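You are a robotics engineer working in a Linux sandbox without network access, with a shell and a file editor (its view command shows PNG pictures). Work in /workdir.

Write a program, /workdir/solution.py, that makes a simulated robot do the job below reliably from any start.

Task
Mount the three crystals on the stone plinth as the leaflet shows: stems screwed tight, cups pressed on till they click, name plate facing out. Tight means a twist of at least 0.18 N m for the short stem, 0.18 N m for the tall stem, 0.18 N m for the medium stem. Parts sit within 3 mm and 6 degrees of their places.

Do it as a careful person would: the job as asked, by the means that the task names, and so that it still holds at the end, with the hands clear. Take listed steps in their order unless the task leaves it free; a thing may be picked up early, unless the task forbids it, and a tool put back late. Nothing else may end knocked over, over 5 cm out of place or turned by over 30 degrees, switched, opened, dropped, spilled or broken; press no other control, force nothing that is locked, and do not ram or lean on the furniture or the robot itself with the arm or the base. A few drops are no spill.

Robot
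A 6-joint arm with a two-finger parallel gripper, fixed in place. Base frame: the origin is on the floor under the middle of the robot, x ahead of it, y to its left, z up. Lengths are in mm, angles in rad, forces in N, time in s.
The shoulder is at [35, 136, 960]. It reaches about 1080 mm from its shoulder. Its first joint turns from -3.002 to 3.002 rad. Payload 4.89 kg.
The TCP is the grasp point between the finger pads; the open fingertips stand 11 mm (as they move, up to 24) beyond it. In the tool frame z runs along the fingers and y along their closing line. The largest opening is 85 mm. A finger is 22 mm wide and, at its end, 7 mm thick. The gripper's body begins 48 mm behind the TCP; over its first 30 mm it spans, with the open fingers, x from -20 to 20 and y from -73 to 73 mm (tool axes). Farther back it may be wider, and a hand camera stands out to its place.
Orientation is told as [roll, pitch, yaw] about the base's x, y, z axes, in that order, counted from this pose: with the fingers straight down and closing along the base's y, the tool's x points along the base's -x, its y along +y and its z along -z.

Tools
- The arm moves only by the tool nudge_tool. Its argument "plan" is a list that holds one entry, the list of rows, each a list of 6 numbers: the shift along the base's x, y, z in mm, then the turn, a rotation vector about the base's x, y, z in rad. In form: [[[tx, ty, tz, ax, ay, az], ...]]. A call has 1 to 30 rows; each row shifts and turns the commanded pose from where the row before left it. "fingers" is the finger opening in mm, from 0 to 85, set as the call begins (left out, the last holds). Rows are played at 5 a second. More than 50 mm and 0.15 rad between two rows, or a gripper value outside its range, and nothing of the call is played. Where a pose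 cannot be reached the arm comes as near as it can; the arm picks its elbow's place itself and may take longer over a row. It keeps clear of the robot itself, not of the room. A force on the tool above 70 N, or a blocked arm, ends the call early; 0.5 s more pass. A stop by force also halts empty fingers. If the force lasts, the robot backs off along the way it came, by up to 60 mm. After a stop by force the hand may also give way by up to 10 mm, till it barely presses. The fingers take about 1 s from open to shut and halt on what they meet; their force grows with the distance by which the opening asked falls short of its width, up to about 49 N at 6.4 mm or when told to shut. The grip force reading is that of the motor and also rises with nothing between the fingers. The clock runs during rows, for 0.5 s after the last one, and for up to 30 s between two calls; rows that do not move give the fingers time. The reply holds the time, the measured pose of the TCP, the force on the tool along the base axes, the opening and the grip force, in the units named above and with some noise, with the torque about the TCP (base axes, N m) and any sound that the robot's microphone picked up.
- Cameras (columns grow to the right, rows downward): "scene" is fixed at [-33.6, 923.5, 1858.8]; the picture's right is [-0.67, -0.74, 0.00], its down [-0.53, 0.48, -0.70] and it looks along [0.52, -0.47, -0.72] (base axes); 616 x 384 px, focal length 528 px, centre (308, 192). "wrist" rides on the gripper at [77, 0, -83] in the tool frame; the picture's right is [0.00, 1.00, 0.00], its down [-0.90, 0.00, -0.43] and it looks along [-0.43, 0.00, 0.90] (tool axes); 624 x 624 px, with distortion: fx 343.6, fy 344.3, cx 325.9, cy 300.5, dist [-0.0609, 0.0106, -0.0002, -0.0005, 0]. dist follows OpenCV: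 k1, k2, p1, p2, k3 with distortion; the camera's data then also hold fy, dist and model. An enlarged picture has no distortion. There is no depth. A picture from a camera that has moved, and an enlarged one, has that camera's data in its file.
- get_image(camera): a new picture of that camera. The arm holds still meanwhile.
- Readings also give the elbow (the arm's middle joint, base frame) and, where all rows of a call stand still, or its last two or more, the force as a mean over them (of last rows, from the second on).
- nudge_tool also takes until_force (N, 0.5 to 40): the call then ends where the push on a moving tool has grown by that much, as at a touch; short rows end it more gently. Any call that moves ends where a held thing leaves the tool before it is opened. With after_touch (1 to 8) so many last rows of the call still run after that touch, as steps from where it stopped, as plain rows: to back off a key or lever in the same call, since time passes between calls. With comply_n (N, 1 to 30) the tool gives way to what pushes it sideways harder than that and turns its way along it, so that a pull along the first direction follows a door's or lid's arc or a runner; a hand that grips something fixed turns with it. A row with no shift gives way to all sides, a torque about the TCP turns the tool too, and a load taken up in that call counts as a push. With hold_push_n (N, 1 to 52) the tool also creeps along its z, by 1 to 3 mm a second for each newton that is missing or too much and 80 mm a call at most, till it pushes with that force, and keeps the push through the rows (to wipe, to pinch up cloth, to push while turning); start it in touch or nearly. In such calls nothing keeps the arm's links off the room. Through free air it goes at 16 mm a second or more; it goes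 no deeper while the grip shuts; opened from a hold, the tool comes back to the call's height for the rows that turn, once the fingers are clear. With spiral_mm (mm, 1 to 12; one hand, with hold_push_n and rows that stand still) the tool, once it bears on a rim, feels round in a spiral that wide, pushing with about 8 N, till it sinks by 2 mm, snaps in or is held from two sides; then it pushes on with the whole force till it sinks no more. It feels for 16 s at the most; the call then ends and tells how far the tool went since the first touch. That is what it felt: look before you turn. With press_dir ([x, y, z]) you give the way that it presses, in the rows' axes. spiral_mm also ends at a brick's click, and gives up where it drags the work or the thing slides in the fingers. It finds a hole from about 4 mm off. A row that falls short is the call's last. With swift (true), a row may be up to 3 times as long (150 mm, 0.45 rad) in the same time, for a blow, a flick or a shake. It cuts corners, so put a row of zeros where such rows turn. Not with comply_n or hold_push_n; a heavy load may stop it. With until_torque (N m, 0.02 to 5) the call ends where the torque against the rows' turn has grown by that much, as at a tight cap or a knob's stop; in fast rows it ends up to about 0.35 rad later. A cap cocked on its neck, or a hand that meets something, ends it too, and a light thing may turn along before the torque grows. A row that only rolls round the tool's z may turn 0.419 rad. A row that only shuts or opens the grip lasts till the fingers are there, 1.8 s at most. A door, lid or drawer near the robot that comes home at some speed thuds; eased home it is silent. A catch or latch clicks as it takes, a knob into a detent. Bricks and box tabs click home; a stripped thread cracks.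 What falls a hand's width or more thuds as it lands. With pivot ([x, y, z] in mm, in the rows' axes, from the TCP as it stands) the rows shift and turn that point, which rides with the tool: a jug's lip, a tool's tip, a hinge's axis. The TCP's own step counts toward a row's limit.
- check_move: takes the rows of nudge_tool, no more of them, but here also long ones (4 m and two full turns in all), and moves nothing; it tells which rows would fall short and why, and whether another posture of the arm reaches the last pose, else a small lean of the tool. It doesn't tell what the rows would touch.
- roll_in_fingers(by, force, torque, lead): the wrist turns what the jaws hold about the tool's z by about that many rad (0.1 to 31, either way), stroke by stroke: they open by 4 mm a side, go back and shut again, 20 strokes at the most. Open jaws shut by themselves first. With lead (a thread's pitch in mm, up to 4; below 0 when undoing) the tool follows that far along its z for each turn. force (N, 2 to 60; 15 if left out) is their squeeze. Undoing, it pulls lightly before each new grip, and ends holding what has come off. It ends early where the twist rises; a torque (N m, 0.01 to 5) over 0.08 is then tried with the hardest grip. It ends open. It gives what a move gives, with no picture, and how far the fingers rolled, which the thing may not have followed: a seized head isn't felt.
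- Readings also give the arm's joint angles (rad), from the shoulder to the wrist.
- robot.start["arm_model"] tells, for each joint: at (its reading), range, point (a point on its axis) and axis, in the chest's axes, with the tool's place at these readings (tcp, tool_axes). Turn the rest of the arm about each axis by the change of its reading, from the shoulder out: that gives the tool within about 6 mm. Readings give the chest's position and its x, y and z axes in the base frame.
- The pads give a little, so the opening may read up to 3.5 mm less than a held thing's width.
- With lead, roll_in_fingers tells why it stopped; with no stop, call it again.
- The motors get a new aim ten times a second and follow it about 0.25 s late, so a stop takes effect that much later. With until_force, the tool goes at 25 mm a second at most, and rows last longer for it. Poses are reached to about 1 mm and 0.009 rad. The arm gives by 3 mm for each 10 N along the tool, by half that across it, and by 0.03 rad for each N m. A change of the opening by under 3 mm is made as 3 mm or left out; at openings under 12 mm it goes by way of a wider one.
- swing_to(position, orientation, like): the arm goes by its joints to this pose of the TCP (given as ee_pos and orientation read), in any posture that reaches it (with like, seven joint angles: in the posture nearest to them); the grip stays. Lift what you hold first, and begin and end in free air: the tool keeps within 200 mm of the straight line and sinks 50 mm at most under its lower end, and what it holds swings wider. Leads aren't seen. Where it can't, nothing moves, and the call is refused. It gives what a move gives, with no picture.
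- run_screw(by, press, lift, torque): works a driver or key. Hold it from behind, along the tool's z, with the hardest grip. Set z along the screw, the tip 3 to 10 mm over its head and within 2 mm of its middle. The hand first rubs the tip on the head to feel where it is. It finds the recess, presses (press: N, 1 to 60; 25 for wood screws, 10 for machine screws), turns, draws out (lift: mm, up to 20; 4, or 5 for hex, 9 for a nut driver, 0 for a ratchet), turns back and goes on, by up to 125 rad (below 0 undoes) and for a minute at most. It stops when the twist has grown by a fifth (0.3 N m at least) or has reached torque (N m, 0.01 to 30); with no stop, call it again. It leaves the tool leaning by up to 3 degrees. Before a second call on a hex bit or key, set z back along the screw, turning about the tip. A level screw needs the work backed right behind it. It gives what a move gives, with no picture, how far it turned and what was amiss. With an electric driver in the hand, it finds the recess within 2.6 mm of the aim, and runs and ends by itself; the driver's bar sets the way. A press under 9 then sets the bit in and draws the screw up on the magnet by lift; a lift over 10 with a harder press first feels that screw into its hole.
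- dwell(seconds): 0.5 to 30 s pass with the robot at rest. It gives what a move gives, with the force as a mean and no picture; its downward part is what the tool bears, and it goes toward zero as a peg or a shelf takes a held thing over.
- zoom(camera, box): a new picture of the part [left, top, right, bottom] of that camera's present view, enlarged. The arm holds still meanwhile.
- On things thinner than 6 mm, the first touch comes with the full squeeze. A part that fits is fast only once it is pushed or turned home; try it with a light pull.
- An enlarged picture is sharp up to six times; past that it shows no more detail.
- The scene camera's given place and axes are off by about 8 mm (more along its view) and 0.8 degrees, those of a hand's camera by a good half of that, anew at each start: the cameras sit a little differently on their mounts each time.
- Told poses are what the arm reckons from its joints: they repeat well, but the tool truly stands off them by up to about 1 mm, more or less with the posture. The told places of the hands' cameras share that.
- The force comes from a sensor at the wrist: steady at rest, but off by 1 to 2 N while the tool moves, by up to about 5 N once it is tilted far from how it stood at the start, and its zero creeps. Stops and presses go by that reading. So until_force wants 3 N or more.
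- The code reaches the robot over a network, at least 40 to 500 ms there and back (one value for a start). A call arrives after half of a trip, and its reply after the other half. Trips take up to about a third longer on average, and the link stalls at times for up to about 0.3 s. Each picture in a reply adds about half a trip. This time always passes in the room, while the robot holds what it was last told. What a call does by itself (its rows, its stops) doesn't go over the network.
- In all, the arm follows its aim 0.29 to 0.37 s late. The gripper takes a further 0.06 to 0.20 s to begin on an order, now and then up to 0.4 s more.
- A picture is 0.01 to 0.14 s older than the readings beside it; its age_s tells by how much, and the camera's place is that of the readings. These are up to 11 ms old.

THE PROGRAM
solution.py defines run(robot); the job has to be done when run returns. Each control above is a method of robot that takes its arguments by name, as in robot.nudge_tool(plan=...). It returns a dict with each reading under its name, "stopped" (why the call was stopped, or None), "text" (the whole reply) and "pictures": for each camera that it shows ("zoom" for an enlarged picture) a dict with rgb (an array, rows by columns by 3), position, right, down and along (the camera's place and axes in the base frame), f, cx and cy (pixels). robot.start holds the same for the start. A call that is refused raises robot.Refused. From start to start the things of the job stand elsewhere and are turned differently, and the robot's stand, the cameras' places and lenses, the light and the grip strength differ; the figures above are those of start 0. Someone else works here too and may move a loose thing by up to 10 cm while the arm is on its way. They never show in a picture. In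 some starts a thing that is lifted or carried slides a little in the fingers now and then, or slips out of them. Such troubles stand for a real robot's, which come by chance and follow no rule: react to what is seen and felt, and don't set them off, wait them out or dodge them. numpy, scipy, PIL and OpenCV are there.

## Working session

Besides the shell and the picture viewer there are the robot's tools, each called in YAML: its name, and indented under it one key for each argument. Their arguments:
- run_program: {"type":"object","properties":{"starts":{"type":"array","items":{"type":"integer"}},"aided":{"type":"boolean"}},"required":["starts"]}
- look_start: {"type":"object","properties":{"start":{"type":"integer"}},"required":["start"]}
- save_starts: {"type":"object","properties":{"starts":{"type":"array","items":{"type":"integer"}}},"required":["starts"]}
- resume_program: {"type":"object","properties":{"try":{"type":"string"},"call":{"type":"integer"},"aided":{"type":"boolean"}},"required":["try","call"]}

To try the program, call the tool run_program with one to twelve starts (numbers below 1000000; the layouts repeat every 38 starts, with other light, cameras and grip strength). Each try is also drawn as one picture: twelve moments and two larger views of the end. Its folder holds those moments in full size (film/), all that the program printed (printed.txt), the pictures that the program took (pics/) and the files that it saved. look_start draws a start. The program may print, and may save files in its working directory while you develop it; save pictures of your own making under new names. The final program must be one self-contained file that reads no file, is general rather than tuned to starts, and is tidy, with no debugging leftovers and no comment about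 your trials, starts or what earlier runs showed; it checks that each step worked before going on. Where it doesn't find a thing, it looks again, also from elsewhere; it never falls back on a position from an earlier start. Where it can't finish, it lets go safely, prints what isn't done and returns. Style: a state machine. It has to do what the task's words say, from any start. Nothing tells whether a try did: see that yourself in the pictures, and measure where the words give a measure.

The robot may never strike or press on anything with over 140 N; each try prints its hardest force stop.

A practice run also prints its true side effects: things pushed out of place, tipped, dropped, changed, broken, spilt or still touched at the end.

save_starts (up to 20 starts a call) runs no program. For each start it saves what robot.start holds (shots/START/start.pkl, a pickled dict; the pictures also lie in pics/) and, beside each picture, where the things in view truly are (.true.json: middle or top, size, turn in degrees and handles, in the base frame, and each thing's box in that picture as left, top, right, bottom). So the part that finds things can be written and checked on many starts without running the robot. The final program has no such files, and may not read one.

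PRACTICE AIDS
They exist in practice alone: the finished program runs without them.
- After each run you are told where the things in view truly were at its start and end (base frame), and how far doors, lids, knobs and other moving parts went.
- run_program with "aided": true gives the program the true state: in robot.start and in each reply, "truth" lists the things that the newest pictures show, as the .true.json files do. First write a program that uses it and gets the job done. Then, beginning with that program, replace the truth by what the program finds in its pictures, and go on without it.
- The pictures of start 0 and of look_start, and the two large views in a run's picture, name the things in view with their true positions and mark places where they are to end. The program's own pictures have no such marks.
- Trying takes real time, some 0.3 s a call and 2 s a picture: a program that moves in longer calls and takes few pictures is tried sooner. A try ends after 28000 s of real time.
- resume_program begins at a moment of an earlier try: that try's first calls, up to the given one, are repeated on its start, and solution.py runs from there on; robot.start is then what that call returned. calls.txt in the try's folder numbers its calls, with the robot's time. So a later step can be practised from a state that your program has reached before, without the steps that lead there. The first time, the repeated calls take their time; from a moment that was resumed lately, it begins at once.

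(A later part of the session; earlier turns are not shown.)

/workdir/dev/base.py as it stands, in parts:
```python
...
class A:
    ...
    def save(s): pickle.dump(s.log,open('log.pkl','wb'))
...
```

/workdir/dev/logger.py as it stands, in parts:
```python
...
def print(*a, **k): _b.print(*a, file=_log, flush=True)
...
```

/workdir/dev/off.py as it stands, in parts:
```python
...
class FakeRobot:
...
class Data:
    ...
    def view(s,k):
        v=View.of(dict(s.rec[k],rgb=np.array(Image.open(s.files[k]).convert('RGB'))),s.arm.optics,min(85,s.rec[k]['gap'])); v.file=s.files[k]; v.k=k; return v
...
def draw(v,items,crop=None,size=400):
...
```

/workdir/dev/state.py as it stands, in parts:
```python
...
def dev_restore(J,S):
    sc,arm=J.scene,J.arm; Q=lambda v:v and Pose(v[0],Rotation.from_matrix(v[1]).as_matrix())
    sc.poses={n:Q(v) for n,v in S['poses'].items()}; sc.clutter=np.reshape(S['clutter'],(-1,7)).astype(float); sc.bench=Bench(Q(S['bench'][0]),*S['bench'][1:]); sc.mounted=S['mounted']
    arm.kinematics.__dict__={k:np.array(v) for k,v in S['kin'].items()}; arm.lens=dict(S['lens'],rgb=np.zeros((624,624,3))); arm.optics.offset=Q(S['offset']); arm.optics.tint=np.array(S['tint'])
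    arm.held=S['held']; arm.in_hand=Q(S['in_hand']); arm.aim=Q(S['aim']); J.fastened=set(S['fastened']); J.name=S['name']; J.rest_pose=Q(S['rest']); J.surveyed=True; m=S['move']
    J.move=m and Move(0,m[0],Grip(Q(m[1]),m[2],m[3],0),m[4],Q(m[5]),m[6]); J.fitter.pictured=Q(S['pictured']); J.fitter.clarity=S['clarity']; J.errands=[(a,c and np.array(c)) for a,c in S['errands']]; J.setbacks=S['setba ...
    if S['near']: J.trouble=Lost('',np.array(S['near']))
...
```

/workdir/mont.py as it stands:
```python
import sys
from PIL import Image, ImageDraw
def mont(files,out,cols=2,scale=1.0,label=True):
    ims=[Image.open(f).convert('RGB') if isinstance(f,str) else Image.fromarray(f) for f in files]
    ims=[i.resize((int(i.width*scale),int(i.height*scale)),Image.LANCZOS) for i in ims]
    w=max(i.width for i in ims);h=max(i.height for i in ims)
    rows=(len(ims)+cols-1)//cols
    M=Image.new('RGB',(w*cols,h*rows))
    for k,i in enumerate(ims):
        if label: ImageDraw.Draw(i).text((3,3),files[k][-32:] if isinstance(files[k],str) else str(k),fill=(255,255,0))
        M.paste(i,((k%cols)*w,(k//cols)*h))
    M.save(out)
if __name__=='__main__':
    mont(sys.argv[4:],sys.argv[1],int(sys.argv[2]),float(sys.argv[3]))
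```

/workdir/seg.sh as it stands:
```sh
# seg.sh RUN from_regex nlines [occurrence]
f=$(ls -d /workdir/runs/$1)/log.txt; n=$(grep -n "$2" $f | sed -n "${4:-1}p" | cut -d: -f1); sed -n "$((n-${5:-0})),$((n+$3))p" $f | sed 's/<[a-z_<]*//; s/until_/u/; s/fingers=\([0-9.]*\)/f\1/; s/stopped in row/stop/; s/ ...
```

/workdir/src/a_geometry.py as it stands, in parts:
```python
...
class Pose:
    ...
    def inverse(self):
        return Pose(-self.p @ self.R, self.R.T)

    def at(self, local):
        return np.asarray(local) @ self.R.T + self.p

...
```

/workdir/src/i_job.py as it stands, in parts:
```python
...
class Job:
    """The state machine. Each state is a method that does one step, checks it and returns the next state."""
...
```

```bash
cd /workdir && cat dev/state.py; grep -n "^== " runs/018_start20/log.txt | head -80 | cut -c1-70 | paste - - 
```

```text
# dev: keep / restore the job for resume_program
_N0=[0]
_P=lambda p:p and (p.p.round(3).tolist(),p.R.round(6).tolist())
def dev_state(J,state):
    n=_n[0]+_N0[0]; print('== %s %s (call %d, cpu %.0f, real %.0f)'%(state.__name__,J.name,n,_time.process_time(),_time.time()-_t0))
    if not J.surveyed: return
    sc,arm=J.scene,J.arm; b=sc.bench; m=J.move
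    S=dict(n=n,state=state.__name__,poses={k:_P(p) for k,p in sc.poses.items()},clutter=sc.clutter.round(0).astype(int).tolist(),bench=(_P(b.frame),b.low.tolist(),b.high.tolist()),offset=_P(arm.optics.offset),tint=arm.optics.tint.tolist(),held=arm.held,in_hand=_P(arm.in_hand),aim=_P(arm.aim),
        kin={k:np.asarray(v).tolist() for k,v in vars(arm.kinematics).items()},lens={k:float(arm.lens[k]) for k in ('f','cx','cy')},mounted=list(sc.mounted),fastened=list(J.fastened),name=J.name,rest=_P(J.rest_pose),
        move=m and (m.name,_P(m.grip.hand),float(m.grip.width),float(m.grip.slant),float(m.opening),_P(m.goal),m.final),pictured=_P(J.fitter.pictured),clarity=J.fitter.clarity,errands=[(a,None if c is None else list(map(float,c))) for a,c in J.errands],setbacks=J.setbacks,
        near=None if getattr(J.trouble,'near',None) is None else J.trouble.near.tolist())
    open('states.txt','a').write(repr(S)+'\n')
def dev_restore(J,S):
    sc,arm=J.scene,J.arm; Q=lambda v:v and Pose(v[0],Rotation.from_matrix(v[1]).as_matrix())
    sc.poses={n:Q(v) for n,v in S['poses'].items()}; sc.clutter=np.reshape(S['clutter'],(-1,7)).astype(float); sc.bench=Bench(Q(S['bench'][0]),*S['bench'][1:]); sc.mounted=S['mounted']
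    arm.kinematics.__dict__={k:np.array(v) for k,v in S['kin'].items()}; arm.lens=dict(S['lens'],rgb=np.zeros((624,624,3))); arm.optics.offset=Q(S['offset']); arm.optics.tint=np.array(S['tint'])
    arm.held=S['held']; arm.in_hand=Q(S['in_hand']); arm.aim=Q(S['aim']); J.fastened=set(S['fastened']); J.name=S['name']; J.rest_pose=Q(S['rest']); J.surveyed=True; m=S['move']
    J.move=m and Move(0,m[0],Grip(Q(m[1]),m[2],m[3],0),m[4],Q(m[5]),m[6]); J.fitter.pictured=Q(S['pictured']); J.fitter.clarity=S['clarity']; J.errands=[(a,c and np.array(c)) for a,c in S['errands']]; J.setbacks=S['setbacks']
    if S['near']: J.trouble=Lost('',np.array(S['near']))
def dev_first(J,state):
    if 'STATE' not in globals(): return state
    _N0[0]=STATE['n']; dev_restore(J,STATE); J.arm.robot.gap=J.arm.gap
    return globals().get('dev_hook',lambda J,s:s)(J,getattr(J,STATE['state']))
def dev_err(n,p):
    t=TRUTH.get({'plinth':'stone plinth'}.get(n,n))
    return t and 'err%s tilt %d/%d'%(_f(p.at(t['size'][2]/2*Z)-t['centre']),round(np.degrees(angle_between(p.axis,Z))),t['tilt'])+(' yaw%+.1f'%np.degrees(wrapped(yaw_of(p.R[:,0])-np.radians(t['yaw']))) if 'pl' in n else '') or ''
1:== survey None (call 0, cpu 0, real 0)	22:== search None (call 20, cpu 2, real 29)
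60:== locate None (call 50, cpu 51, real 162)	68:== decide step plate (call 56, cpu 51, real 183)
71:== grasp step plate (call 56, cpu 51, real 183)	84:== carry step plate (call 65, cpu 51, real 199)
88:== check_plinth step plate (call 67, cpu 52, real 204)	91:== insert step plate (call 68, cpu 52, real 206)
96:== release step plate (call 71, cpu 52, real 215)	99:== locate step plate (call 73, cpu 52, real 218)
107:== decide step plate (call 79, cpu 52, real 225)	111:== locate step plate (call 79, cpu 52, real 225)
119:== decide short stem (call 85, cpu 52, real 234)	122:== grasp short stem (call 85, cpu 53, real 235)
135:== carry short stem (call 94, cpu 54, real 248)	140:== set_down short stem (call 97, cpu 54, real 257)
147:== locate short stem (call 102, cpu 54, real 265)	155:== decide short stem (call 108, cpu 54, real 272)
158:== grasp short stem (call 108, cpu 54, real 272)	170:== carry short stem (call 116, cpu 54, real 284)
174:== check_plinth short stem (call 118, cpu 54, real 288)	177:== insert short stem (call 119, cpu 55, real 289)
181:== fasten short stem (call 121, cpu 55, real 293)	255:== locate short stem (call 193, cpu 55, real 530)
263:== decide short stem (call 199, cpu 55, real 538)	267:== locate short stem (call 199, cpu 55, real 538)
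275:== decide tall stem (call 205, cpu 56, real 548)	278:== grasp tall stem (call 205, cpu 56, real 548)
290:== carry tall stem (call 213, cpu 56, real 561)	294:== set_down tall stem (call 215, cpu 57, real 569)
303:== locate tall stem (call 222, cpu 57, real 578)	311:== decide tall stem (call 228, cpu 57, real 586)
314:== grasp tall stem (call 228, cpu 57, real 586)	326:== carry tall stem (call 236, cpu 57, real 600)
330:== check_plinth tall stem (call 238, cpu 57, real 603)	333:== insert tall stem (call 239, cpu 58, real 604)
341:== fasten tall stem (call 245, cpu 58, real 613)	442:== locate tall stem (call 344, cpu 58, real 924)
450:== decide tall stem (call 350, cpu 58, real 931)	454:== locate tall stem (call 350, cpu 58, real 931)
462:== decide medium stem (call 356, cpu 59, real 938)	465:== grasp medium stem (call 356, cpu 60, real 939)
477:== carry medium stem (call 364, cpu 60, real 949)	481:== set_down medium stem (call 366, cpu 60, real 955)
492:== locate medium stem (call 375, cpu 60, real 965)	500:== decide medium stem (call 381, cpu 60, real 972)
503:== grasp medium stem (call 381, cpu 60, real 972)	515:== carry medium stem (call 389, cpu 61, real 981)
519:== check_plinth medium stem (call 391, cpu 61, real 985)	522:== insert medium stem (call 392, cpu 61, real 986)
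531:== fasten medium stem (call 398, cpu 61, real 1004)	600:== locate medium stem (call 465, cpu 61, real 1248)
608:== decide medium stem (call 471, cpu 62, real 1254)	619:== locate medium stem (call 477, cpu 62, real 1262)
627:== decide claw cup (call 483, cpu 63, real 1269)	630:== grasp claw cup (call 483, cpu 63, real 1269)
645:== carry claw cup (call 494, cpu 64, real 1280)	649:== check_plinth claw cup (call 496, cpu 64, real 1284)
652:== insert claw cup (call 497, cpu 64, real 1285)	660:== fasten claw cup (call 503, cpu 64, real 1294)
665:== locate claw cup (call 506, cpu 64, real 1307)	673:== decide claw cup (call 512, cpu 65, real 1314)
677:== locate claw cup (call 512, cpu 65, real 1314)	685:== decide deep cup (call 518, cpu 65, real 1321)
688:== grasp deep cup (call 518, cpu 65, real 1321)	700:== carry deep cup (call 526, cpu 66, real 1329)
704:== check_plinth deep cup (call 528, cpu 66, real 1334)	707:== insert deep cup (call 529, cpu 66, real 1335)
716:== fasten deep cup (call 536, cpu 66, real 1345)	721:== locate deep cup (call 539, cpu 66, real 1367)
730:== recover deep cup (call 545, cpu 66, real 1375)	731:== search deep cup (call 545, cpu 66, real 1375)
783:== locate deep cup (call 581, cpu 91, real 1437)	792:== recover deep cup (call 587, cpu 92, real 1456)
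793:== search deep cup (call 587, cpu 92, real 1456)	845:== locate deep cup (call 623, cpu 115, real 1518)
854:== recover deep cup (call 629, cpu 115, real 1536)	855:== search deep cup (call 629, cpu 115, real 1536)
908:== locate deep cup (call 666, cpu 138, real 1597)	917:== recover deep cup (call 672, cpu 138, real 1615)
```

```bash
cd /workdir && sed -n '177,200p;250,254p;652,664p;707,720p' runs/018_start20/log.txt | sed 's/<[a-z_<]*//; s/until_/u/; s/fingers=\([0-9.]*\)/f\1/; s/stopped in row/stop/' | cut -c1-260; sed -n '120,126p' runs/018_start20/calls.txt | cut -c1-400
```

```text
== insert short stem (call 119, cpu 55, real 289)
#120 t208 hover 5 | [746.2,276.7,837.9] [0.000,0.005,1.122] F[0.5,-0.6,-1.4] M[0.09,0.07,0.00] g24.8/46 
#121 t211 lower 15 uforce=4.0| [746.1,276.8,827.6] [0.000,0.005,1.122] F[0.2,-0.2,-2.2] M[0.02,0.04,-0.01] g24.8/46 stop 9: touch
LOWERED short stem 5.2
== fasten short stem (call 121, cpu 55, real 293)
#122 t213 fingers 1 f22.8| [746.1,276.8,827.6] [0.000,0.005,1.122] F[0.1,-0.3,-0.1] M[0.04,0.09,0.00] g24.8/18 
#123 t220 screw 29 utorque=0.09| [746.1,276.9,827.2] [0.000,0.005,-0.978] F[0.2,-0.5,-2.3] M[0.06,0.00,0.03] g24.8/17 
#124 t222 fingers 1 f34.8| [746.1,276.9,828.3] [0.000,0.005,-0.978] F[-0.3,-0.5,-0.3] M[0.05,-0.03,0.01] g34.6/0 
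#125 t225 screw 10 swift=True| [746.1,277.6,828.3] [0.000,0.000,1.122] F[-0.1,-0.8,0.2] M[0.08,-0.03,-0.01] g34.6/0 
#126 t227 fingers 1 f22.8| [746.4,277.4,828.3] [0.000,0.000,1.122] F[-0.0,-0.7,0.3] M[0.06,-0.06,0.01] g24.4/16 
#127 t235 screw 29 utorque=0.09| [746.5,276.2,827.8] [-0.002,-0.003,-0.979] F[2.0,-3.4,0.2] M[0.07,-0.02,0.02] g24.4/16 
#128 t236 fingers 1 f34.8| [745.8,278.0,827.8] [-0.002,-0.004,-0.981] F[0.7,-1.5,0.4] M[0.05,0.04,0.00] g34.6/0 
#129 t239 screw 10 swift=True| [746.2,278.8,827.9] [-0.002,0.002,1.119] F[0.1,-0.8,0.3] M[0.10,0.01,-0.01] g34.6/0 
#130 t241 fingers 1 f22.8| [746.9,278.6,827.8] [-0.003,0.000,1.119] F[2.3,-0.9,0.2] M[0.10,-0.01,0.01] g24.8/17 
#131 t249 screw 29 utorque=0.09| [747.0,275.6,827.7] [-0.004,-0.005,-0.981] F[0.6,-8.7,1.1] M[-0.01,-0.01,0.03] g24.8/17 
#132 t250 fingers 1 f34.8| [747.0,275.5,827.7] [-0.004,-0.005,-0.982] F[0.6,-0.7,0.7] M[0.08,0.07,-0.01] g35.3/0 
#133 t253 screw 10 swift=True| [746.9,279.7,827.8] [0.002,-0.002,1.121] F[0.3,-0.8,0.1] M[0.10,0.05,0.01] g35.3/0 
#134 t255 fingers 1 f22.8| [747.4,279.5,827.9] [0.002,-0.002,1.121] F[2.0,-1.0,0.3] M[0.09,-0.07,0.01] g24.8/16 
#135 t262 screw 29 utorque=0.09| [747.3,275.3,827.7] [-0.003,-0.007,-0.981] F[2.3,-11.0,0.2] M[-0.12,0.03,0.03] g24.4/18 
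#136 t264 fingers 1 f34.8| [747.3,275.1,827.7] [-0.003,-0.007,-0.981] F[0.3,-0.5,-0.0] M[0.00,0.03,-0.01] g34.6/0 
#137 t267 screw 10 swift=True| [746.6,280.0,827.9] [0.002,0.002,1.117] F[-0.2,-0.8,0.1] M[0.15,-0.05,0.00] g34.6/0 
#138 t268 fingers 1 f22.8| [747.4,279.8,828.0] [0.000,0.002,1.115] F[2.4,-1.0,0.2] M[0.09,0.03,0.00] g24.8/16 
#139 t278 screw 29 utorque=0.09| [747.5,275.1,827.7] [-0.005,-0.009,-0.977] F[1.0,-13.9,0.7] M[-0.10,-0.01,0.03] g24.4/19 
#140 t280 fingers 1 f34.8| [747.5,274.9,827.7] [-0.005,-0.009,-0.977] F[0.1,-0.7,0.4] M[0.03,-0.01,-0.02] g34.6/0 
#190 t416 tighten 3 | [746.6,278.8,823.7] [0.000,0.007,0.662] F[0.3,-0.6,0.2] M[0.12,0.09,0.29] g24.8/44 
#191 t417 tighten 3 | [746.7,278.8,823.6] [0.000,0.007,0.647] F[0.1,-0.7,0.1] M[-0.01,-0.03,0.33] g24.8/44 
SCREWED short stem True 24.7 2.1 0.0 [ 0.4 -0.2  0. ] 0.34
#192 t418 fingers 1 f34.8| [746.6,278.8,823.6] [0.000,0.007,0.639] F[0.0,-0.6,-0.0] M[0.09,0.00,-0.01] g34.3/0 
#193 t420 let_go 6 | [746.7,278.4,868.4] [0.000,0.007,0.639] F[0.1,-1.1,-0.1] M[0.13,0.01,-0.01] g34.3/0 
== insert claw cup (call 497, cpu 64, real 1285)
#498 t1102 hover 5 | [748.2,277.4,867.8] [0.002,0.005,0.108] F[0.4,-0.5,-0.1] M[0.05,0.06,-0.01] g43.6/41 
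#499 t1103 settle 2 | [748.2,277.4,868.0] [0.002,0.005,0.108] F[0.3,-0.6,0.0] M[0.07,0.05,-0.02] g43.6/41 
#500 t1104 settle 2 | [748.2,277.4,867.9] [0.002,0.005,0.108] F[0.3,-0.6,0.2] M[0.07,0.04,-0.02] g43.6/41 
#501 t1105 settle 2 | [749.5,278.4,866.5] [0.002,0.005,0.108] F[0.2,-0.5,0.3] M[0.05,0.02,0.00] g43.6/41 
#502 t1106 settle 2 | [748.4,277.5,867.6] [0.002,0.005,0.108] F[-0.1,-0.9,-0.1] M[0.10,0.00,0.00] g43.6/41 
#503 t1110 lower 14 uforce=4.0| [748.4,277.6,855.1] [0.002,0.003,0.108] F[-0.4,-0.9,1.5] M[0.13,-0.07,0.01] g43.6/41 stop 13: touch
LOWERED claw cup 1.7
== fasten claw cup (call 503, cpu 64, real 1294)
#504 t1117 feel_in 10 hold_push_n=50.0 spiral_mm=3.5| [747.9,277.8,853.6] [0.005,-0.010,0.108] F[-0.7,-0.7,11.5] M[0.17,-0.04,-0.02] g43.6/40 the tool went since the first touch: [-0.5, 0.0, -1.5]; heard: snap; stop 10: it sank and bears again, or is held from
PRESSED claw cup 0.2 heard: snap
#505 t1119 fingers 1 f59.6| [747.8,277.9,853.6] [0.005,-0.010,0.106] F[0.4,-0.7,0.6] M[0.08,0.10,-0.01] g60.1/0 
#506 t1121 let_go 6 | [747.9,277.9,897.5] [0.005,-0.012,0.106] F[-0.2,-0.2,0.2] M[0.01,-0.02,-0.01] g60.1/0 
== insert deep cup (call 529, cpu 66, real 1335)
#530 t1156 hover 5 | [776.5,203.5,920.2] [-0.003,0.012,-0.154] F[0.3,-1.1,0.0] M[0.13,0.04,-0.01] g31.7/46 
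#531 t1157 settle 2 | [775.5,203.8,920.9] [-0.005,0.012,-0.154] F[0.2,-1.4,-0.4] M[0.17,0.05,-0.01] g31.7/46 
#532 t1158 settle 2 | [775.4,202.7,920.6] [-0.005,0.012,-0.154] F[0.1,-1.0,-0.6] M[0.14,0.04,-0.01] g31.7/45 
#533 t1159 settle 2 | [776.5,202.4,921.5] [-0.005,0.012,-0.154] F[-0.1,-1.3,-0.4] M[0.16,0.00,-0.02] g31.7/46 
#534 t1160 settle 2 | [775.5,203.8,921.3] [-0.005,0.012,-0.154] F[-0.6,-1.3,-0.8] M[0.17,-0.07,-0.01] g31.7/46 
#535 t1162 settle 2 | [775.8,202.6,921.0] [-0.003,0.012,-0.154] F[-0.1,-1.1,-0.6] M[0.14,0.00,-0.02] g31.7/46 
#536 t1164 lower 14 uforce=4.0| [776.3,203.0,912.9] [-0.003,0.010,-0.154] F[1.9,-0.4,0.1] M[0.09,0.01,-0.01] g31.7/46 stop 8: touch
LOWERED deep cup 5.8
== fasten deep cup (call 536, cpu 66, real 1345)
#537 t1175 feel_in 10 hold_push_n=50.0 spiral_mm=3.5| [776.7,203.4,877.0] [0.000,0.038,-0.136] F[0.5,-1.7,13.7] M[0.14,0.02,0.02] g33.3/42 the tool went since the first touch: [0.3, 0.1, -29.8]; heard: snap; stop 10: it sank and bears again, or is held from tw
PRESSED deep cup -30.1 heard: snap
#538 t1177 fingers 1 f49.3| [776.7,203.4,877.0] [0.000,0.038,-0.136] F[0.2,-1.1,0.5] M[0.14,0.05,-0.01] g49.5/0 
#539 t1178 let_go 5 | [778.6,203.5,920.7] [0.000,0.038,-0.136] F[0.7,-1.1,0.2] M[0.14,0.11,-0.03] g49.5/0 
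120 208.5 s nudge_tool
121 211.0 s nudge_tool
122 212.7 s nudge_tool
123 220.2 s nudge_tool
124 222.3 s nudge_tool
125 225.1 s nudge_tool
126 226.7 s nudge_tool
```

```bash
cd /workdir && cat > solution.py <<'EOF'
import numpy as np
def run(robot):
    log=open('log.txt','w')
    def go(rows,tag):
        r=robot.nudge_tool(plan=[rows]); print(tag,r['ee_pos'],r['orientation'],r['joint angles'],file=log,flush=True); return r
    z=[0]*6
    go([[40,0,0,0,0,0]]*3+[z]*2,'out')
    for s in (0.04,0.06,0.14):
        go([[0,s,0,0,0,0]]*30,s); go([[0,s,0,0,0,0]]*30,s);go([[0,s,0,0,0,0]]*30,s)
    for s in (0.0004,0.0006,0.0014):
        go([[0,0,0,0,0,s]]*30,s); go([[0,0,0,0,0,s]]*30,s)
    for k in range(8): go([[0,0.3,0,0,0,0],z],'y.3')
    for k in range(8): go([[0,-0.3,0,0,0,0],z],'y-.3')
    for k in range(3): go([z]*6,'rest')
    for k in range(6): go([[0.3,0,0,0,0,0],z],'x.3')
    for k in range(6):
        go([[-2,-2,4,0,0,0],[0.3,0.3,0,0,0,0],[1,1,-2,0,0,0],[1,1,-2,0,0,0],z],'loop.3')
EOF
```

```text
(no output)
```

run_program:
  starts: [20]
  aided: true

```text
start 20: the program ran to its end; ended at 147 s after 47 calls; force stops 0; side effects: none; picture: runs/019_start20/film.png
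truly, at the start (base frame, mm): stone plinth middle [760.0, 197.0, 764.0], turned -70.0 degrees; step plate middle [573.0, 271.0, 761.0], turned -98.0 degrees; name plate middle [765.0, -25.0, 765.0], turned -90.0 degrees; rose quartz ball middle [579.0, -161.0, 764.0], turned -93.0 degrees; amethyst point middle [511.0, 38.0, 778.0], turned 180.0 degrees; selenite tower middle [865.0, -130.0, 774.0], turned -20.0 degrees; short stem middle [549.0, 525.0, 753.0], turned 168.0 degrees; claw cup middle [581.0, 645.0, 757.0], turned -136.0 degrees; tall stem middle [781.0, 606.0, 753.0], turned -39.0 degrees; deep cup middle [715.0, 433.0, 766.0], turned -74.0 degrees; medium stem middle [702.0, 370.0, 753.0], turned -113.0 degrees; wide cup middle [803.0, 474.0, 753.0], turned 39.0 degrees; plate rest middle [573.0, 271.0, 749.0], turned -98.0 degrees; crystal board middle [690.0, -25.0, 749.0], turned -90.0 degrees; peg board middle [690.0, 485.0, 749.0], turned -90.0 degrees
truly, at the end (base frame, mm): stone plinth middle [760.0, 197.0, 764.0], turned -70.0 degrees; step plate middle [573.0, 271.0, 761.0], turned -98.0 degrees; name plate middle [765.0, -25.0, 765.0], turned -90.0 degrees; rose quartz ball middle [579.0, -161.0, 764.0], turned -93.0 degrees; amethyst point middle [511.0, 38.0, 778.0], turned 180.0 degrees; selenite tower middle [865.0, -130.0, 774.0], turned -20.0 degrees; short stem middle [549.0, 525.0, 753.0], turned 168.0 degrees; claw cup middle [581.0, 645.0, 757.0], turned -136.0 degrees; tall stem middle [781.0, 606.0, 753.0], turned -39.0 degrees; deep cup middle [715.0, 433.0, 766.0], turned -74.0 degrees; medium stem middle [702.0, 370.0, 753.0], turned -113.0 degrees; wide cup middle [803.0, 474.0, 753.0], turned 39.0 degrees; plate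 rest middle [573.0, 271.0, 749.0], turned -98.0 degrees; peg board middle [690.0, 485.0, 749.0], turned -90.0 degrees; crystal board middle [690.0, -25.0, 749.0], turned -90.0 degrees; crystal stand leaflet middle [1026.0, 151.0, 873.0], turned -80.0 degrees
```

```bash
cd /workdir && cut -c1-120 runs/019_start20/log.txt | sed 's/, / /g'
```

```text
out [670.2 221.3 1020.5] [0.0 0.0 0.0] [0.14 0.372 0.0 1.438 1.81 1.571 0.14]
0.04 [670.1 221.4 1020.6] [0.0 0.0 0.0] [0.14 0.372 0.0 1.44 1.81 1.571 0.14]
0.04 [670.1 221.4 1020.6] [0.0 0.0 0.0] [0.14 0.372 0.0 1.44 1.81 1.571 0.14]
0.04 [670.1 221.4 1020.6] [0.0 0.0 0.0] [0.14 0.372 0.0 1.44 1.81 1.571 0.14]
0.06 [670.8 224.2 1020.7] [0.0 0.0 0.0] [0.145 0.375 0.0 1.435 1.81 1.571 0.143]
0.06 [670.3 227.2 1020.6] [0.0 0.0 0.0] [0.148 0.377 0.0 1.431 1.808 1.571 0.148]
0.06 [670.9 230.1 1020.8] [0.0 0.0 0.0] [0.154 0.38 0.0 1.428 1.808 1.571 0.154]
0.14 [670.6 233.3 1020.6] [0.0 0.0 0.0] [0.159 0.382 0.0 1.424 1.806 1.571 0.159]
0.14 [670.0 236.5 1020.5] [0.0 0.0 0.0] [0.164 0.384 0.0 1.422 1.806 1.571 0.162]
0.14 [670.5 239.7 1020.7] [0.0 0.0 0.0] [0.168 0.387 0.0 1.417 1.805 1.571 0.168]
0.0004 [670.5 239.7 1020.7] [0.0 0.0 0.009] [0.168 0.387 0.0 1.417 1.805 1.571 0.159]
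0.0004 [670.5 239.7 1020.7] [0.0 0.0 0.018] [0.168 0.387 0.0 1.417 1.805 1.571 0.15]
0.0006 [670.6 239.7 1020.8] [0.0 0.0 0.035] [0.168 0.387 0.0 1.417 1.805 1.571 0.133]
0.0006 [670.6 239.7 1020.9] [0.0 0.0 0.052] [0.168 0.387 0.0 1.417 1.805 1.571 0.115]
0.0014 [670.7 239.8 1021.0] [0.0 0.0 0.096] [0.168 0.387 0.0 1.415 1.805 1.571 0.072]
0.0014 [670.7 239.8 1021.1] [0.0 0.0 0.131] [0.168 0.387 0.0 1.415 1.805 1.571 0.037]
y.3 [670.7 239.8 1021.1] [0.0 0.0 0.131] [0.168 0.387 0.0 1.415 1.805 1.571 0.037]
y.3 [670.7 239.8 1021.1] [0.0 0.0 0.131] [0.168 0.387 0.0 1.415 1.805 1.571 0.037]
y.3 [671.0 240.6 1021.1] [0.0 0.0 0.131] [0.169 0.389 0.0 1.414 1.803 1.571 0.038]
y.3 [671.0 240.6 1021.1] [0.0 0.0 0.131] [0.169 0.389 0.0 1.414 1.803 1.571 0.038]
y.3 [671.0 240.6 1021.1] [0.0 0.0 0.131] [0.169 0.389 0.0 1.414 1.803 1.571 0.038]
y.3 [670.7 241.3 1021.1] [0.0 0.0 0.131] [0.171 0.387 0.0 1.415 1.805 1.571 0.04]
y.3 [670.7 241.4 1021.0] [0.0 0.0 0.131] [0.171 0.389 0.0 1.415 1.805 1.571 0.04]
y.3 [670.6 242.7 1021.2] [0.0 0.0 0.131] [0.173 0.389 0.0 1.414 1.803 1.571 0.04]
y-.3 [670.7 241.6 1021.1] [0.0 0.0 0.131] [0.171 0.389 0.0 1.414 1.805 1.571 0.04]
y-.3 [670.6 241.6 1021.0] [0.0 0.0 0.131] [0.171 0.389 0.0 1.414 1.805 1.571 0.04]
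y-.3 [670.3 240.9 1020.9] [0.0 0.0 0.131] [0.169 0.387 0.0 1.415 1.805 1.571 0.038]
y-.3 [670.3 241.2 1020.9] [0.0 0.0 0.131] [0.171 0.387 0.0 1.415 1.805 1.571 0.038]
y-.3 [670.3 241.2 1020.9] [0.0 0.0 0.131] [0.171 0.387 0.0 1.415 1.805 1.571 0.038]
y-.3 [670.2 240.1 1021.0] [0.0 0.0 0.131] [0.169 0.387 0.0 1.417 1.805 1.571 0.037]
y-.3 [670.2 240.1 1021.0] [0.0 0.0 0.131] [0.169 0.387 0.0 1.417 1.805 1.571 0.037]
y-.3 [670.2 240.2 1021.0] [0.0 0.0 0.131] [0.169 0.387 0.0 1.417 1.805 1.571 0.037]
rest [670.2 240.1 1021.0] [0.0 0.0 0.131] [0.169 0.387 0.0 1.417 1.805 1.571 0.037]
rest [670.2 240.1 1021.0] [0.0 0.0 0.131] [0.169 0.387 0.0 1.417 1.805 1.571 0.037]
rest [670.2 240.2 1021.0] [0.0 0.0 0.131] [0.169 0.387 0.0 1.417 1.805 1.571 0.037]
x.3 [670.3 240.1 1021.0] [0.0 0.0 0.131] [0.169 0.387 0.0 1.417 1.805 1.571 0.037]
x.3 [671.2 239.9 1020.9] [0.0 0.0 0.131] [0.169 0.389 0.0 1.414 1.805 1.571 0.037]
x.3 [671.1 239.9 1020.9] [0.0 0.0 0.131] [0.169 0.389 0.0 1.414 1.805 1.571 0.037]
x.3 [671.1 239.9 1020.9] [0.0 0.0 0.131] [0.169 0.389 0.0 1.414 1.805 1.571 0.037]
x.3 [672.0 239.7 1020.9] [0.0 0.0 0.131] [0.168 0.391 0.0 1.412 1.803 1.571 0.037]
x.3 [672.0 239.7 1021.0] [0.0 0.0 0.131] [0.168 0.391 0.0 1.412 1.803 1.571 0.037]
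loop.3 [672.0 239.6 1020.8] [0.0 0.0 0.131] [0.168 0.391 0.0 1.412 1.803 1.571 0.037]
loop.3 [672.7 240.4 1020.7] [0.0 0.0 0.131] [0.169 0.393 0.0 1.408 1.803 1.571 0.037]
loop.3 [672.8 240.5 1021.5] [0.0 0.0 0.131] [0.169 0.393 0.0 1.408 1.801 1.571 0.038]
loop.3 [672.8 240.6 1021.5] [0.0 0.0 0.131] [0.169 0.393 0.0 1.408 1.801 1.571 0.038]
loop.3 [674.0 240.7 1020.7] [0.0 0.0 0.131] [0.169 0.396 0.0 1.405 1.801 1.571 0.037]
loop.3 [674.0 241.7 1021.0] [0.0 0.0 0.131] [0.171 0.396 0.0 1.403 1.801 1.571 0.038]
```

```bash
cd /workdir && sed -n '275,303p;477,491p' runs/018_start20/log.txt | sed 's/<[a-z_<]*//; s/until_/u/; s/fingers=\([0-9.]*\)/f\1/; s/stopped in row/stop/' | cut -c1-200; grep -h LOWERED runs/018*/log.txt | cut -c9- | paste -sd' '
```

```text
== decide tall stem (call 205, cpu 56, real 548)
MISFIT tall stem 439.4 -24.2 1.596
MISFIT tall stem 439.4 -24.2 1.596
== grasp tall stem (call 205, cpu 56, real 548)
MOVE tall stem False w 14 slant 60 open 20 merit 5.2 [643. 145. 740.] 1.0
#206 t445 travel 20 f20.0| [783.0,579.3,809.9] [-0.365,-0.517,2.644] F[1.6,-2.7,-1.0] M[0.38,0.23,0.04] g20.1/0 
#207 pic59 take
LAST LOOK tall stem 1.0 0.78 err[0.6,-1.2,0.3] tilt 91/91
#208 t447 settle 2 | [782.5,580.3,809.9] [-0.361,-0.524,2.642] F[1.6,-2.6,-0.8] M[0.33,0.23,0.04] g20.1/0 
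#209 t449 take 9 uforce=9.0| [772.1,604.5,772.9] [-0.361,-0.524,2.642] F[1.5,-2.6,-1.1] M[0.38,0.22,0.02] g20.1/0 
#210 t451 fingers 1 f0.0| [772.2,604.4,773.2] [-0.361,-0.524,2.642] F[1.5,-2.7,-0.7] M[0.38,0.21,-0.03] g13.5/46 
#211 t452 fingers 1 f0.0| [772.2,604.4,773.2] [-0.361,-0.524,2.642] F[1.6,-2.7,-0.4] M[0.39,0.17,-0.05] g13.5/46 
#212 pic60 picture_hold
HOLD tall stem 0.73 [-0.5 -0.2  0.1] -0.003 held: err[0.7,-0.1,0.4] tilt 91/91 seen: err[0.4,0.4,0.5] tilt 92/91
#213 t454 lift 5 uforce=16.0| [772.5,604.9,796.6] [-0.360,-0.524,2.642] F[1.6,-3.2,-3.8] M[0.46,0.26,0.00] g13.5/46 
== carry tall stem (call 213, cpu 56, real 561)
#214 t461 travel 29 | [638.6,165.3,808.7] [0.014,1.040,1.845] F[-2.1,3.2,1.4] M[0.25,-0.01,0.09] g13.5/46 
#215 pic61 picture_hold
HOLD tall stem 0.74 [0.  0.5 0. ] -0.001 held: err[0.0,-0.7,0.2] tilt 0/0 seen: err[-0.2,-0.8,-0.3] tilt 1/0
== set_down tall stem (call 215, cpu 57, real 569)
#216 t462 hover 4 | [639.0,164.9,796.9] [0.014,1.040,1.845] F[-1.9,3.5,1.6] M[0.27,-0.01,0.05] g13.5/46 
#217 t464 settle 2 | [638.0,165.2,796.6] [0.014,1.040,1.845] F[-1.8,3.6,1.8] M[0.29,0.01,0.02] g13.5/45 
#218 t465 settle 2 | [638.0,165.2,796.6] [0.014,1.040,1.845] F[-2.3,3.5,1.4] M[0.24,-0.03,0.10] g13.5/46 
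#219 t466 settle 2 | [638.1,165.1,797.1] [0.014,1.040,1.845] F[-2.0,3.4,1.6] M[0.27,0.00,0.05] g13.5/46 
#220 t469 lower 14 uforce=4.0| [638.0,164.8,787.1] [0.011,1.042,1.843] F[-1.6,3.3,4.3] M[0.22,-0.07,0.04] g13.5/46 stop 10: touch
LOWERED tall stem 4.3
#221 t470 fingers 1 f26.5| [638.0,164.8,787.1] [0.011,1.042,1.843] F[-1.8,3.6,4.1] M[0.22,0.00,0.00] g26.7/0 
#222 t472 let_go 5 | [627.6,202.1,809.7] [0.009,1.042,1.841] F[-2.2,3.7,3.9] M[0.20,-0.03,0.07] g26.7/0 
== locate tall stem (call 222, cpu 57, real 578)
== carry medium stem (call 364, cpu 60, real 949)
#365 t798 travel 25 | [625.9,131.5,803.3] [0.000,-0.786,-0.258] F[-2.5,2.5,-0.4] M[-0.28,-0.04,-0.18] g13.9/46 
#366 pic77 picture_hold
HOLD medium stem 0.78 [ 0.4 -0.2 -0.5] 0.012 held: err[0.2,-0.3,0.4] tilt 0/0 seen: err[0.2,-0.8,0.8] tilt 0/0
== set_down medium stem (call 366, cpu 60, real 955)
#367 t800 hover 4 | [625.9,131.5,791.4] [0.000,-0.786,-0.258] F[-1.7,2.4,-0.5] M[-0.28,0.04,-0.19] g13.9/46 
#368 t801 settle 2 | [624.4,132.0,791.7] [0.000,-0.786,-0.258] F[-1.9,2.5,0.3] M[-0.26,0.08,-0.19] g13.9/46 
#369 t802 settle 2 | [624.5,132.0,791.2] [0.000,-0.786,-0.258] F[-2.1,2.5,0.1] M[-0.28,0.05,-0.19] g13.9/46 
#370 t804 settle 2 | [624.5,132.0,791.2] [0.000,-0.786,-0.258] F[-2.1,2.5,0.1] M[-0.27,0.04,-0.19] g13.9/46 
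#371 t805 settle 2 | [625.5,131.6,790.6] [0.000,-0.786,-0.258] F[-2.0,2.3,-0.3] M[-0.26,0.01,-0.18] g13.9/46 
#372 t806 settle 2 | [624.8,131.8,791.2] [0.000,-0.786,-0.258] F[-1.8,2.5,0.0] M[-0.25,0.06,-0.20] g13.9/45 
#373 t809 lower 14 uforce=4.0| [624.6,131.9,781.6] [0.000,-0.791,-0.258] F[-2.0,2.9,2.3] M[-0.33,-0.04,-0.22] g13.9/46 stop 10: touch
LOWERED medium stem 4.5
#374 t810 fingers 1 f26.9| [624.6,131.9,781.6] [0.000,-0.791,-0.258] F[-2.1,3.0,2.1] M[-0.37,0.00,-0.27] g26.7/0 
#375 t812 let_go 6 | [593.2,139.5,813.2] [0.002,-0.791,-0.258] F[-1.9,2.6,1.6] M[-0.29,-0.01,-0.21] g26.7/0 
step plate 3.1 short stem 4.4 short stem 8.4 tall stem 6.1 tall stem 5.4 medium stem 3.7 medium stem 5.3 claw cup 6.0 step plate 2.1 short stem 4.0 short stem 4.1 short stem 5.3 tall stem 5.0 tall stem 5.6 step plate 2.0 short stem 3.1 short stem 5.2 tall stem 4.3 tall stem 5.0 medium stem 4.5 medium stem 8.5 claw cup 1.7 deep cup 5.8 step plate 2.5 short stem 3.3 short stem 5.5 tall stem 4.3 tall stem 5.5 medium stem 4.3 medium stem 5.2 claw cup 1.9 deep cup 1.4 wide cup 1.5
```

```bash
cd /workdir && grep -n "^== \|Setback\|INSPECT\|PARTS\|MOVE\|HOLD" runs/018_start13/log.txt | sed -n '/decide claw cup/,$p' | sed -n '14,62p' | cut -c1-170; grep -n "left the tool" runs/018_start13/log.txt | cut -c1-260
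```

```text
761:== locate claw cup (call 560, cpu 134, real 1349)
768:INSPECT claw cup 0.66 [-0.2  0.4  2. ] err[-0.2,-0.1,0.6] tilt 0/0
769:== decide claw cup (call 566, cpu 135, real 1356)
773:== locate claw cup (call 566, cpu 135, real 1356)
780:INSPECT deep cup 0.82 [-0.4 -3.9  3.8] err[-0.5,-0.7,-0.2] tilt 0/0
781:== decide deep cup (call 572, cpu 136, real 1364)
784:== grasp deep cup (call 572, cpu 136, real 1364)
785:MOVE deep cup True w 32 slant 0 open 48 merit 23.5 [ 404. -720.  879.] 1.0
794:HOLD deep cup 0.81 [-1.3 -0.2  1.5] 0.0 held: err[-0.5,0.3,-0.2] tilt 0/0 seen: err[0.8,0.3,-1.7] tilt 0/0
796:Setback: the deep cup left the fingers.
797:== recover deep cup (call 580, cpu 136, real 1374)
798:== search deep cup (call 580, cpu 136, real 1374)
848:PARTS {'deep': 0.6}
849:== locate deep cup (call 616, cpu 146, real 1421)
856:INSPECT deep cup 0.77 [ 0.7  0.  -0.2] err[-0.2,-0.6,-0.2] tilt 0/0
857:== decide deep cup (call 622, cpu 147, real 1434)
860:== grasp deep cup (call 622, cpu 147, real 1434)
861:MOVE deep cup True w 32 slant 0 open 48 merit 23.4 [ 404. -720.  879.] 1.0
872:HOLD deep cup 0.8 [-1.3 -0.1  1.3] -0.004 held: err[-0.2,-0.7,-0.2] tilt 0/0 seen: err[-1.1,-1.5,-1.5] tilt 0/0
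874:== carry deep cup (call 632, cpu 147, real 1447)
876:Setback: the deep cup left the fingers.
877:== recover deep cup (call 633, cpu 147, real 1449)
878:== search deep cup (call 633, cpu 147, real 1449)
936:PARTS {'deep': 0.49}
937:== locate deep cup (call 669, cpu 159, real 1499)
944:INSPECT deep cup 0.71 [-0.   0.1  0.4] err[-0.4,-0.4,0.0] tilt 90/90
945:== decide deep cup (call 675, cpu 160, real 1512)
948:== make_room deep cup (call 675, cpu 162, real 1514)
949:Setback: there is no way to take the deep cup.
950:== recover deep cup (call 675, cpu 168, real 1521)
951:== search deep cup (call 675, cpu 168, real 1521)
1002:PARTS {}
1003:== locate deep cup (call 711, cpu 173, real 1563)
1010:INSPECT deep cup 0.74 [-0.1  0.2  0.4] err[-0.5,-0.2,0.2] tilt 91/90
1011:== decide deep cup (call 717, cpu 174, real 1574)
1014:== make_room deep cup (call 717, cpu 176, real 1576)
1015:Setback: there is no way to take the deep cup.
1016:== recover deep cup (call 717, cpu 184, real 1584)
1017:== search deep cup (call 717, cpu 184, real 1584)
1068:PARTS {}
1069:== locate deep cup (call 753, cpu 188, real 1625)
1076:INSPECT deep cup 0.75 [ 0.3 -0.2 -0.1] err[-0.2,-0.5,0.0] tilt 91/90
1077:== decide deep cup (call 759, cpu 189, real 1635)
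1080:== make_room deep cup (call 759, cpu 191, real 1636)
1081:Setback: there is no way to take the deep cup.
1082:== recover deep cup (call 759, cpu 198, real 1644)
1083:== search deep cup (call 759, cpu 198, real 1644)
1134:PARTS {}
1135:== locate deep cup (call 795, cpu 203, real 1687)
137:#96 t157 travel<carry 21 | [598.6,-640.3,815.1] [-0.101,0.236,0.133] F[0.2,0.1,-0.8] M[-0.04,0.06,-0.01] g0.0/31 stopped in row 11: the held thing left the tool
795:#580 t1151 lift<grasp 5 until_force=16.0| [435.6,-391.6,799.1] [0.000,0.004,0.196] F[0.1,-0.5,-2.2] M[0.08,0.02,-0.01] g0.0/7 stopped in row 5: the held thing left the tool
875:#633 t1219 travel<carry 16 | [424.1,-513.7,854.2] [-0.001,0.005,-2.288] F[0.1,-0.6,-1.8] M[0.08,0.03,-0.01] g0.0/17 stopped in row 6: the held thing left the tool
```

View /workdir/runs/018_start13/film.png

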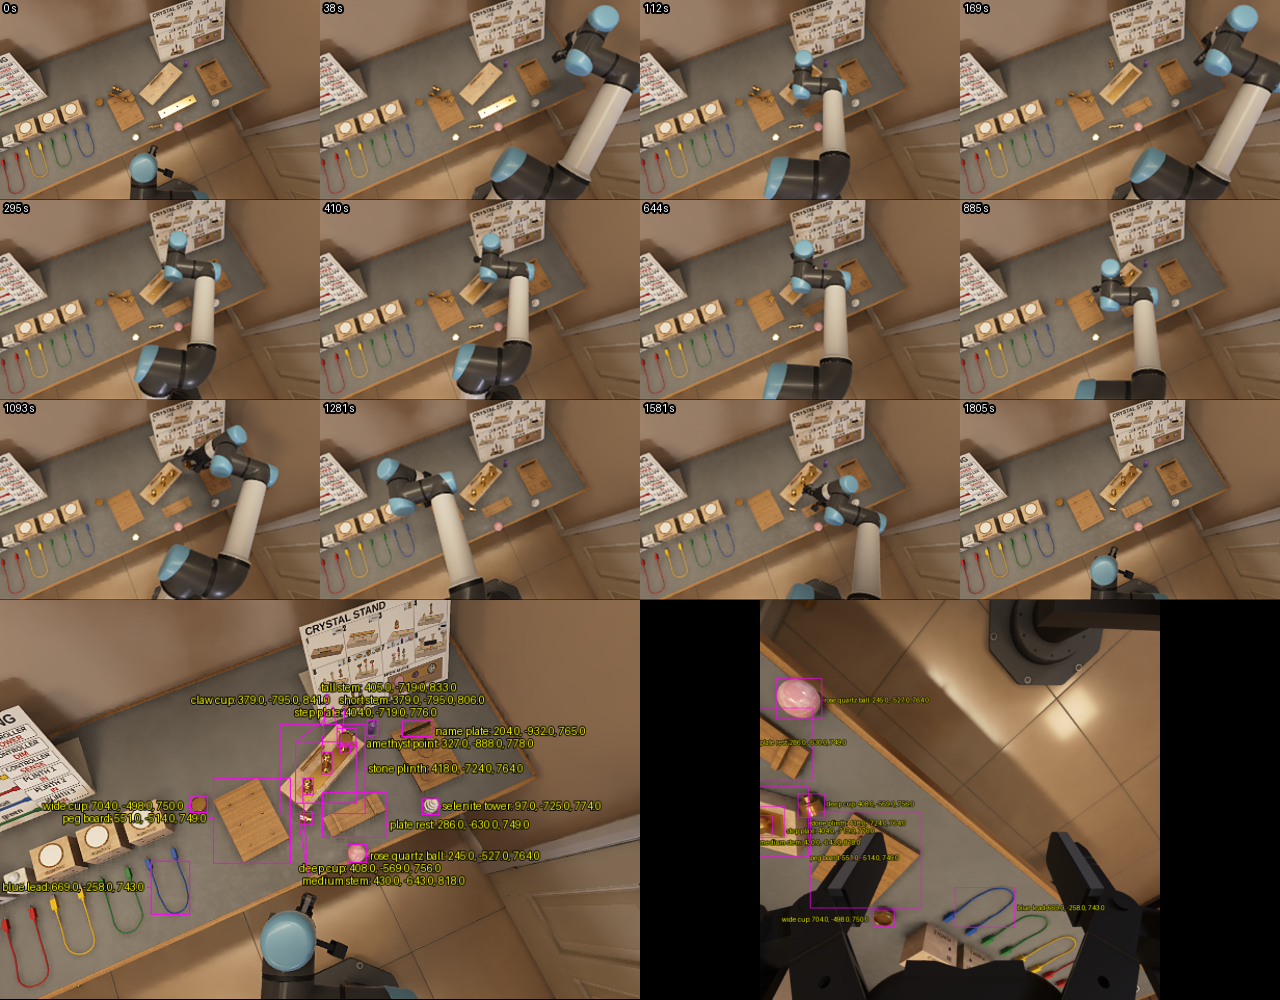

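```bash
cd /workdir && export OMP_NUM_THREADS=1 OPENBLAS_NUM_THREADS=1 && cat >> dev/off.py <<'EOF'
def load_job(run,call,k=0):
    S=[eval(l) for l in open(f'/workdir/runs/{run}/states.txt') if l.startswith("{'n': %s,"%call)][k]
    J=Job(FakeRobot(int(run.split('start')[-1]))); dev_restore(J,S); J.arm.tool=J.arm.aim; return J
EOF
cat > /tmp/t.py <<'EOF'
exec(open('/workdir/dev/off.py').read())
J=load_job('018_start13',675); sc=J.scene
p=sc.poses['plinth'].inverse()@sc.poses['deep cup']; print(p.p,p.axis,p.at(21*Z))
D=Data('runs/018_start13'); D.arm.optics=J.arm.optics
ks=[k for k,r in enumerate(D.rec) if 669<r['n']<=675]
Image.fromarray(np.hstack([draw(D.view(k),[('deep cup',sc.poses['deep cup']),('plinth',sc.poses['plinth'])],(sc.poses['deep cup'].at(16*Z),45),330) for k in ks])).save('/tmp/a.png')
EOF
timeout 100 python /tmp/t.py
```

```text
[136.92  73.64  16.42] [ 0.4  -0.91 -0.  ] [145.4   54.43  16.38]
```

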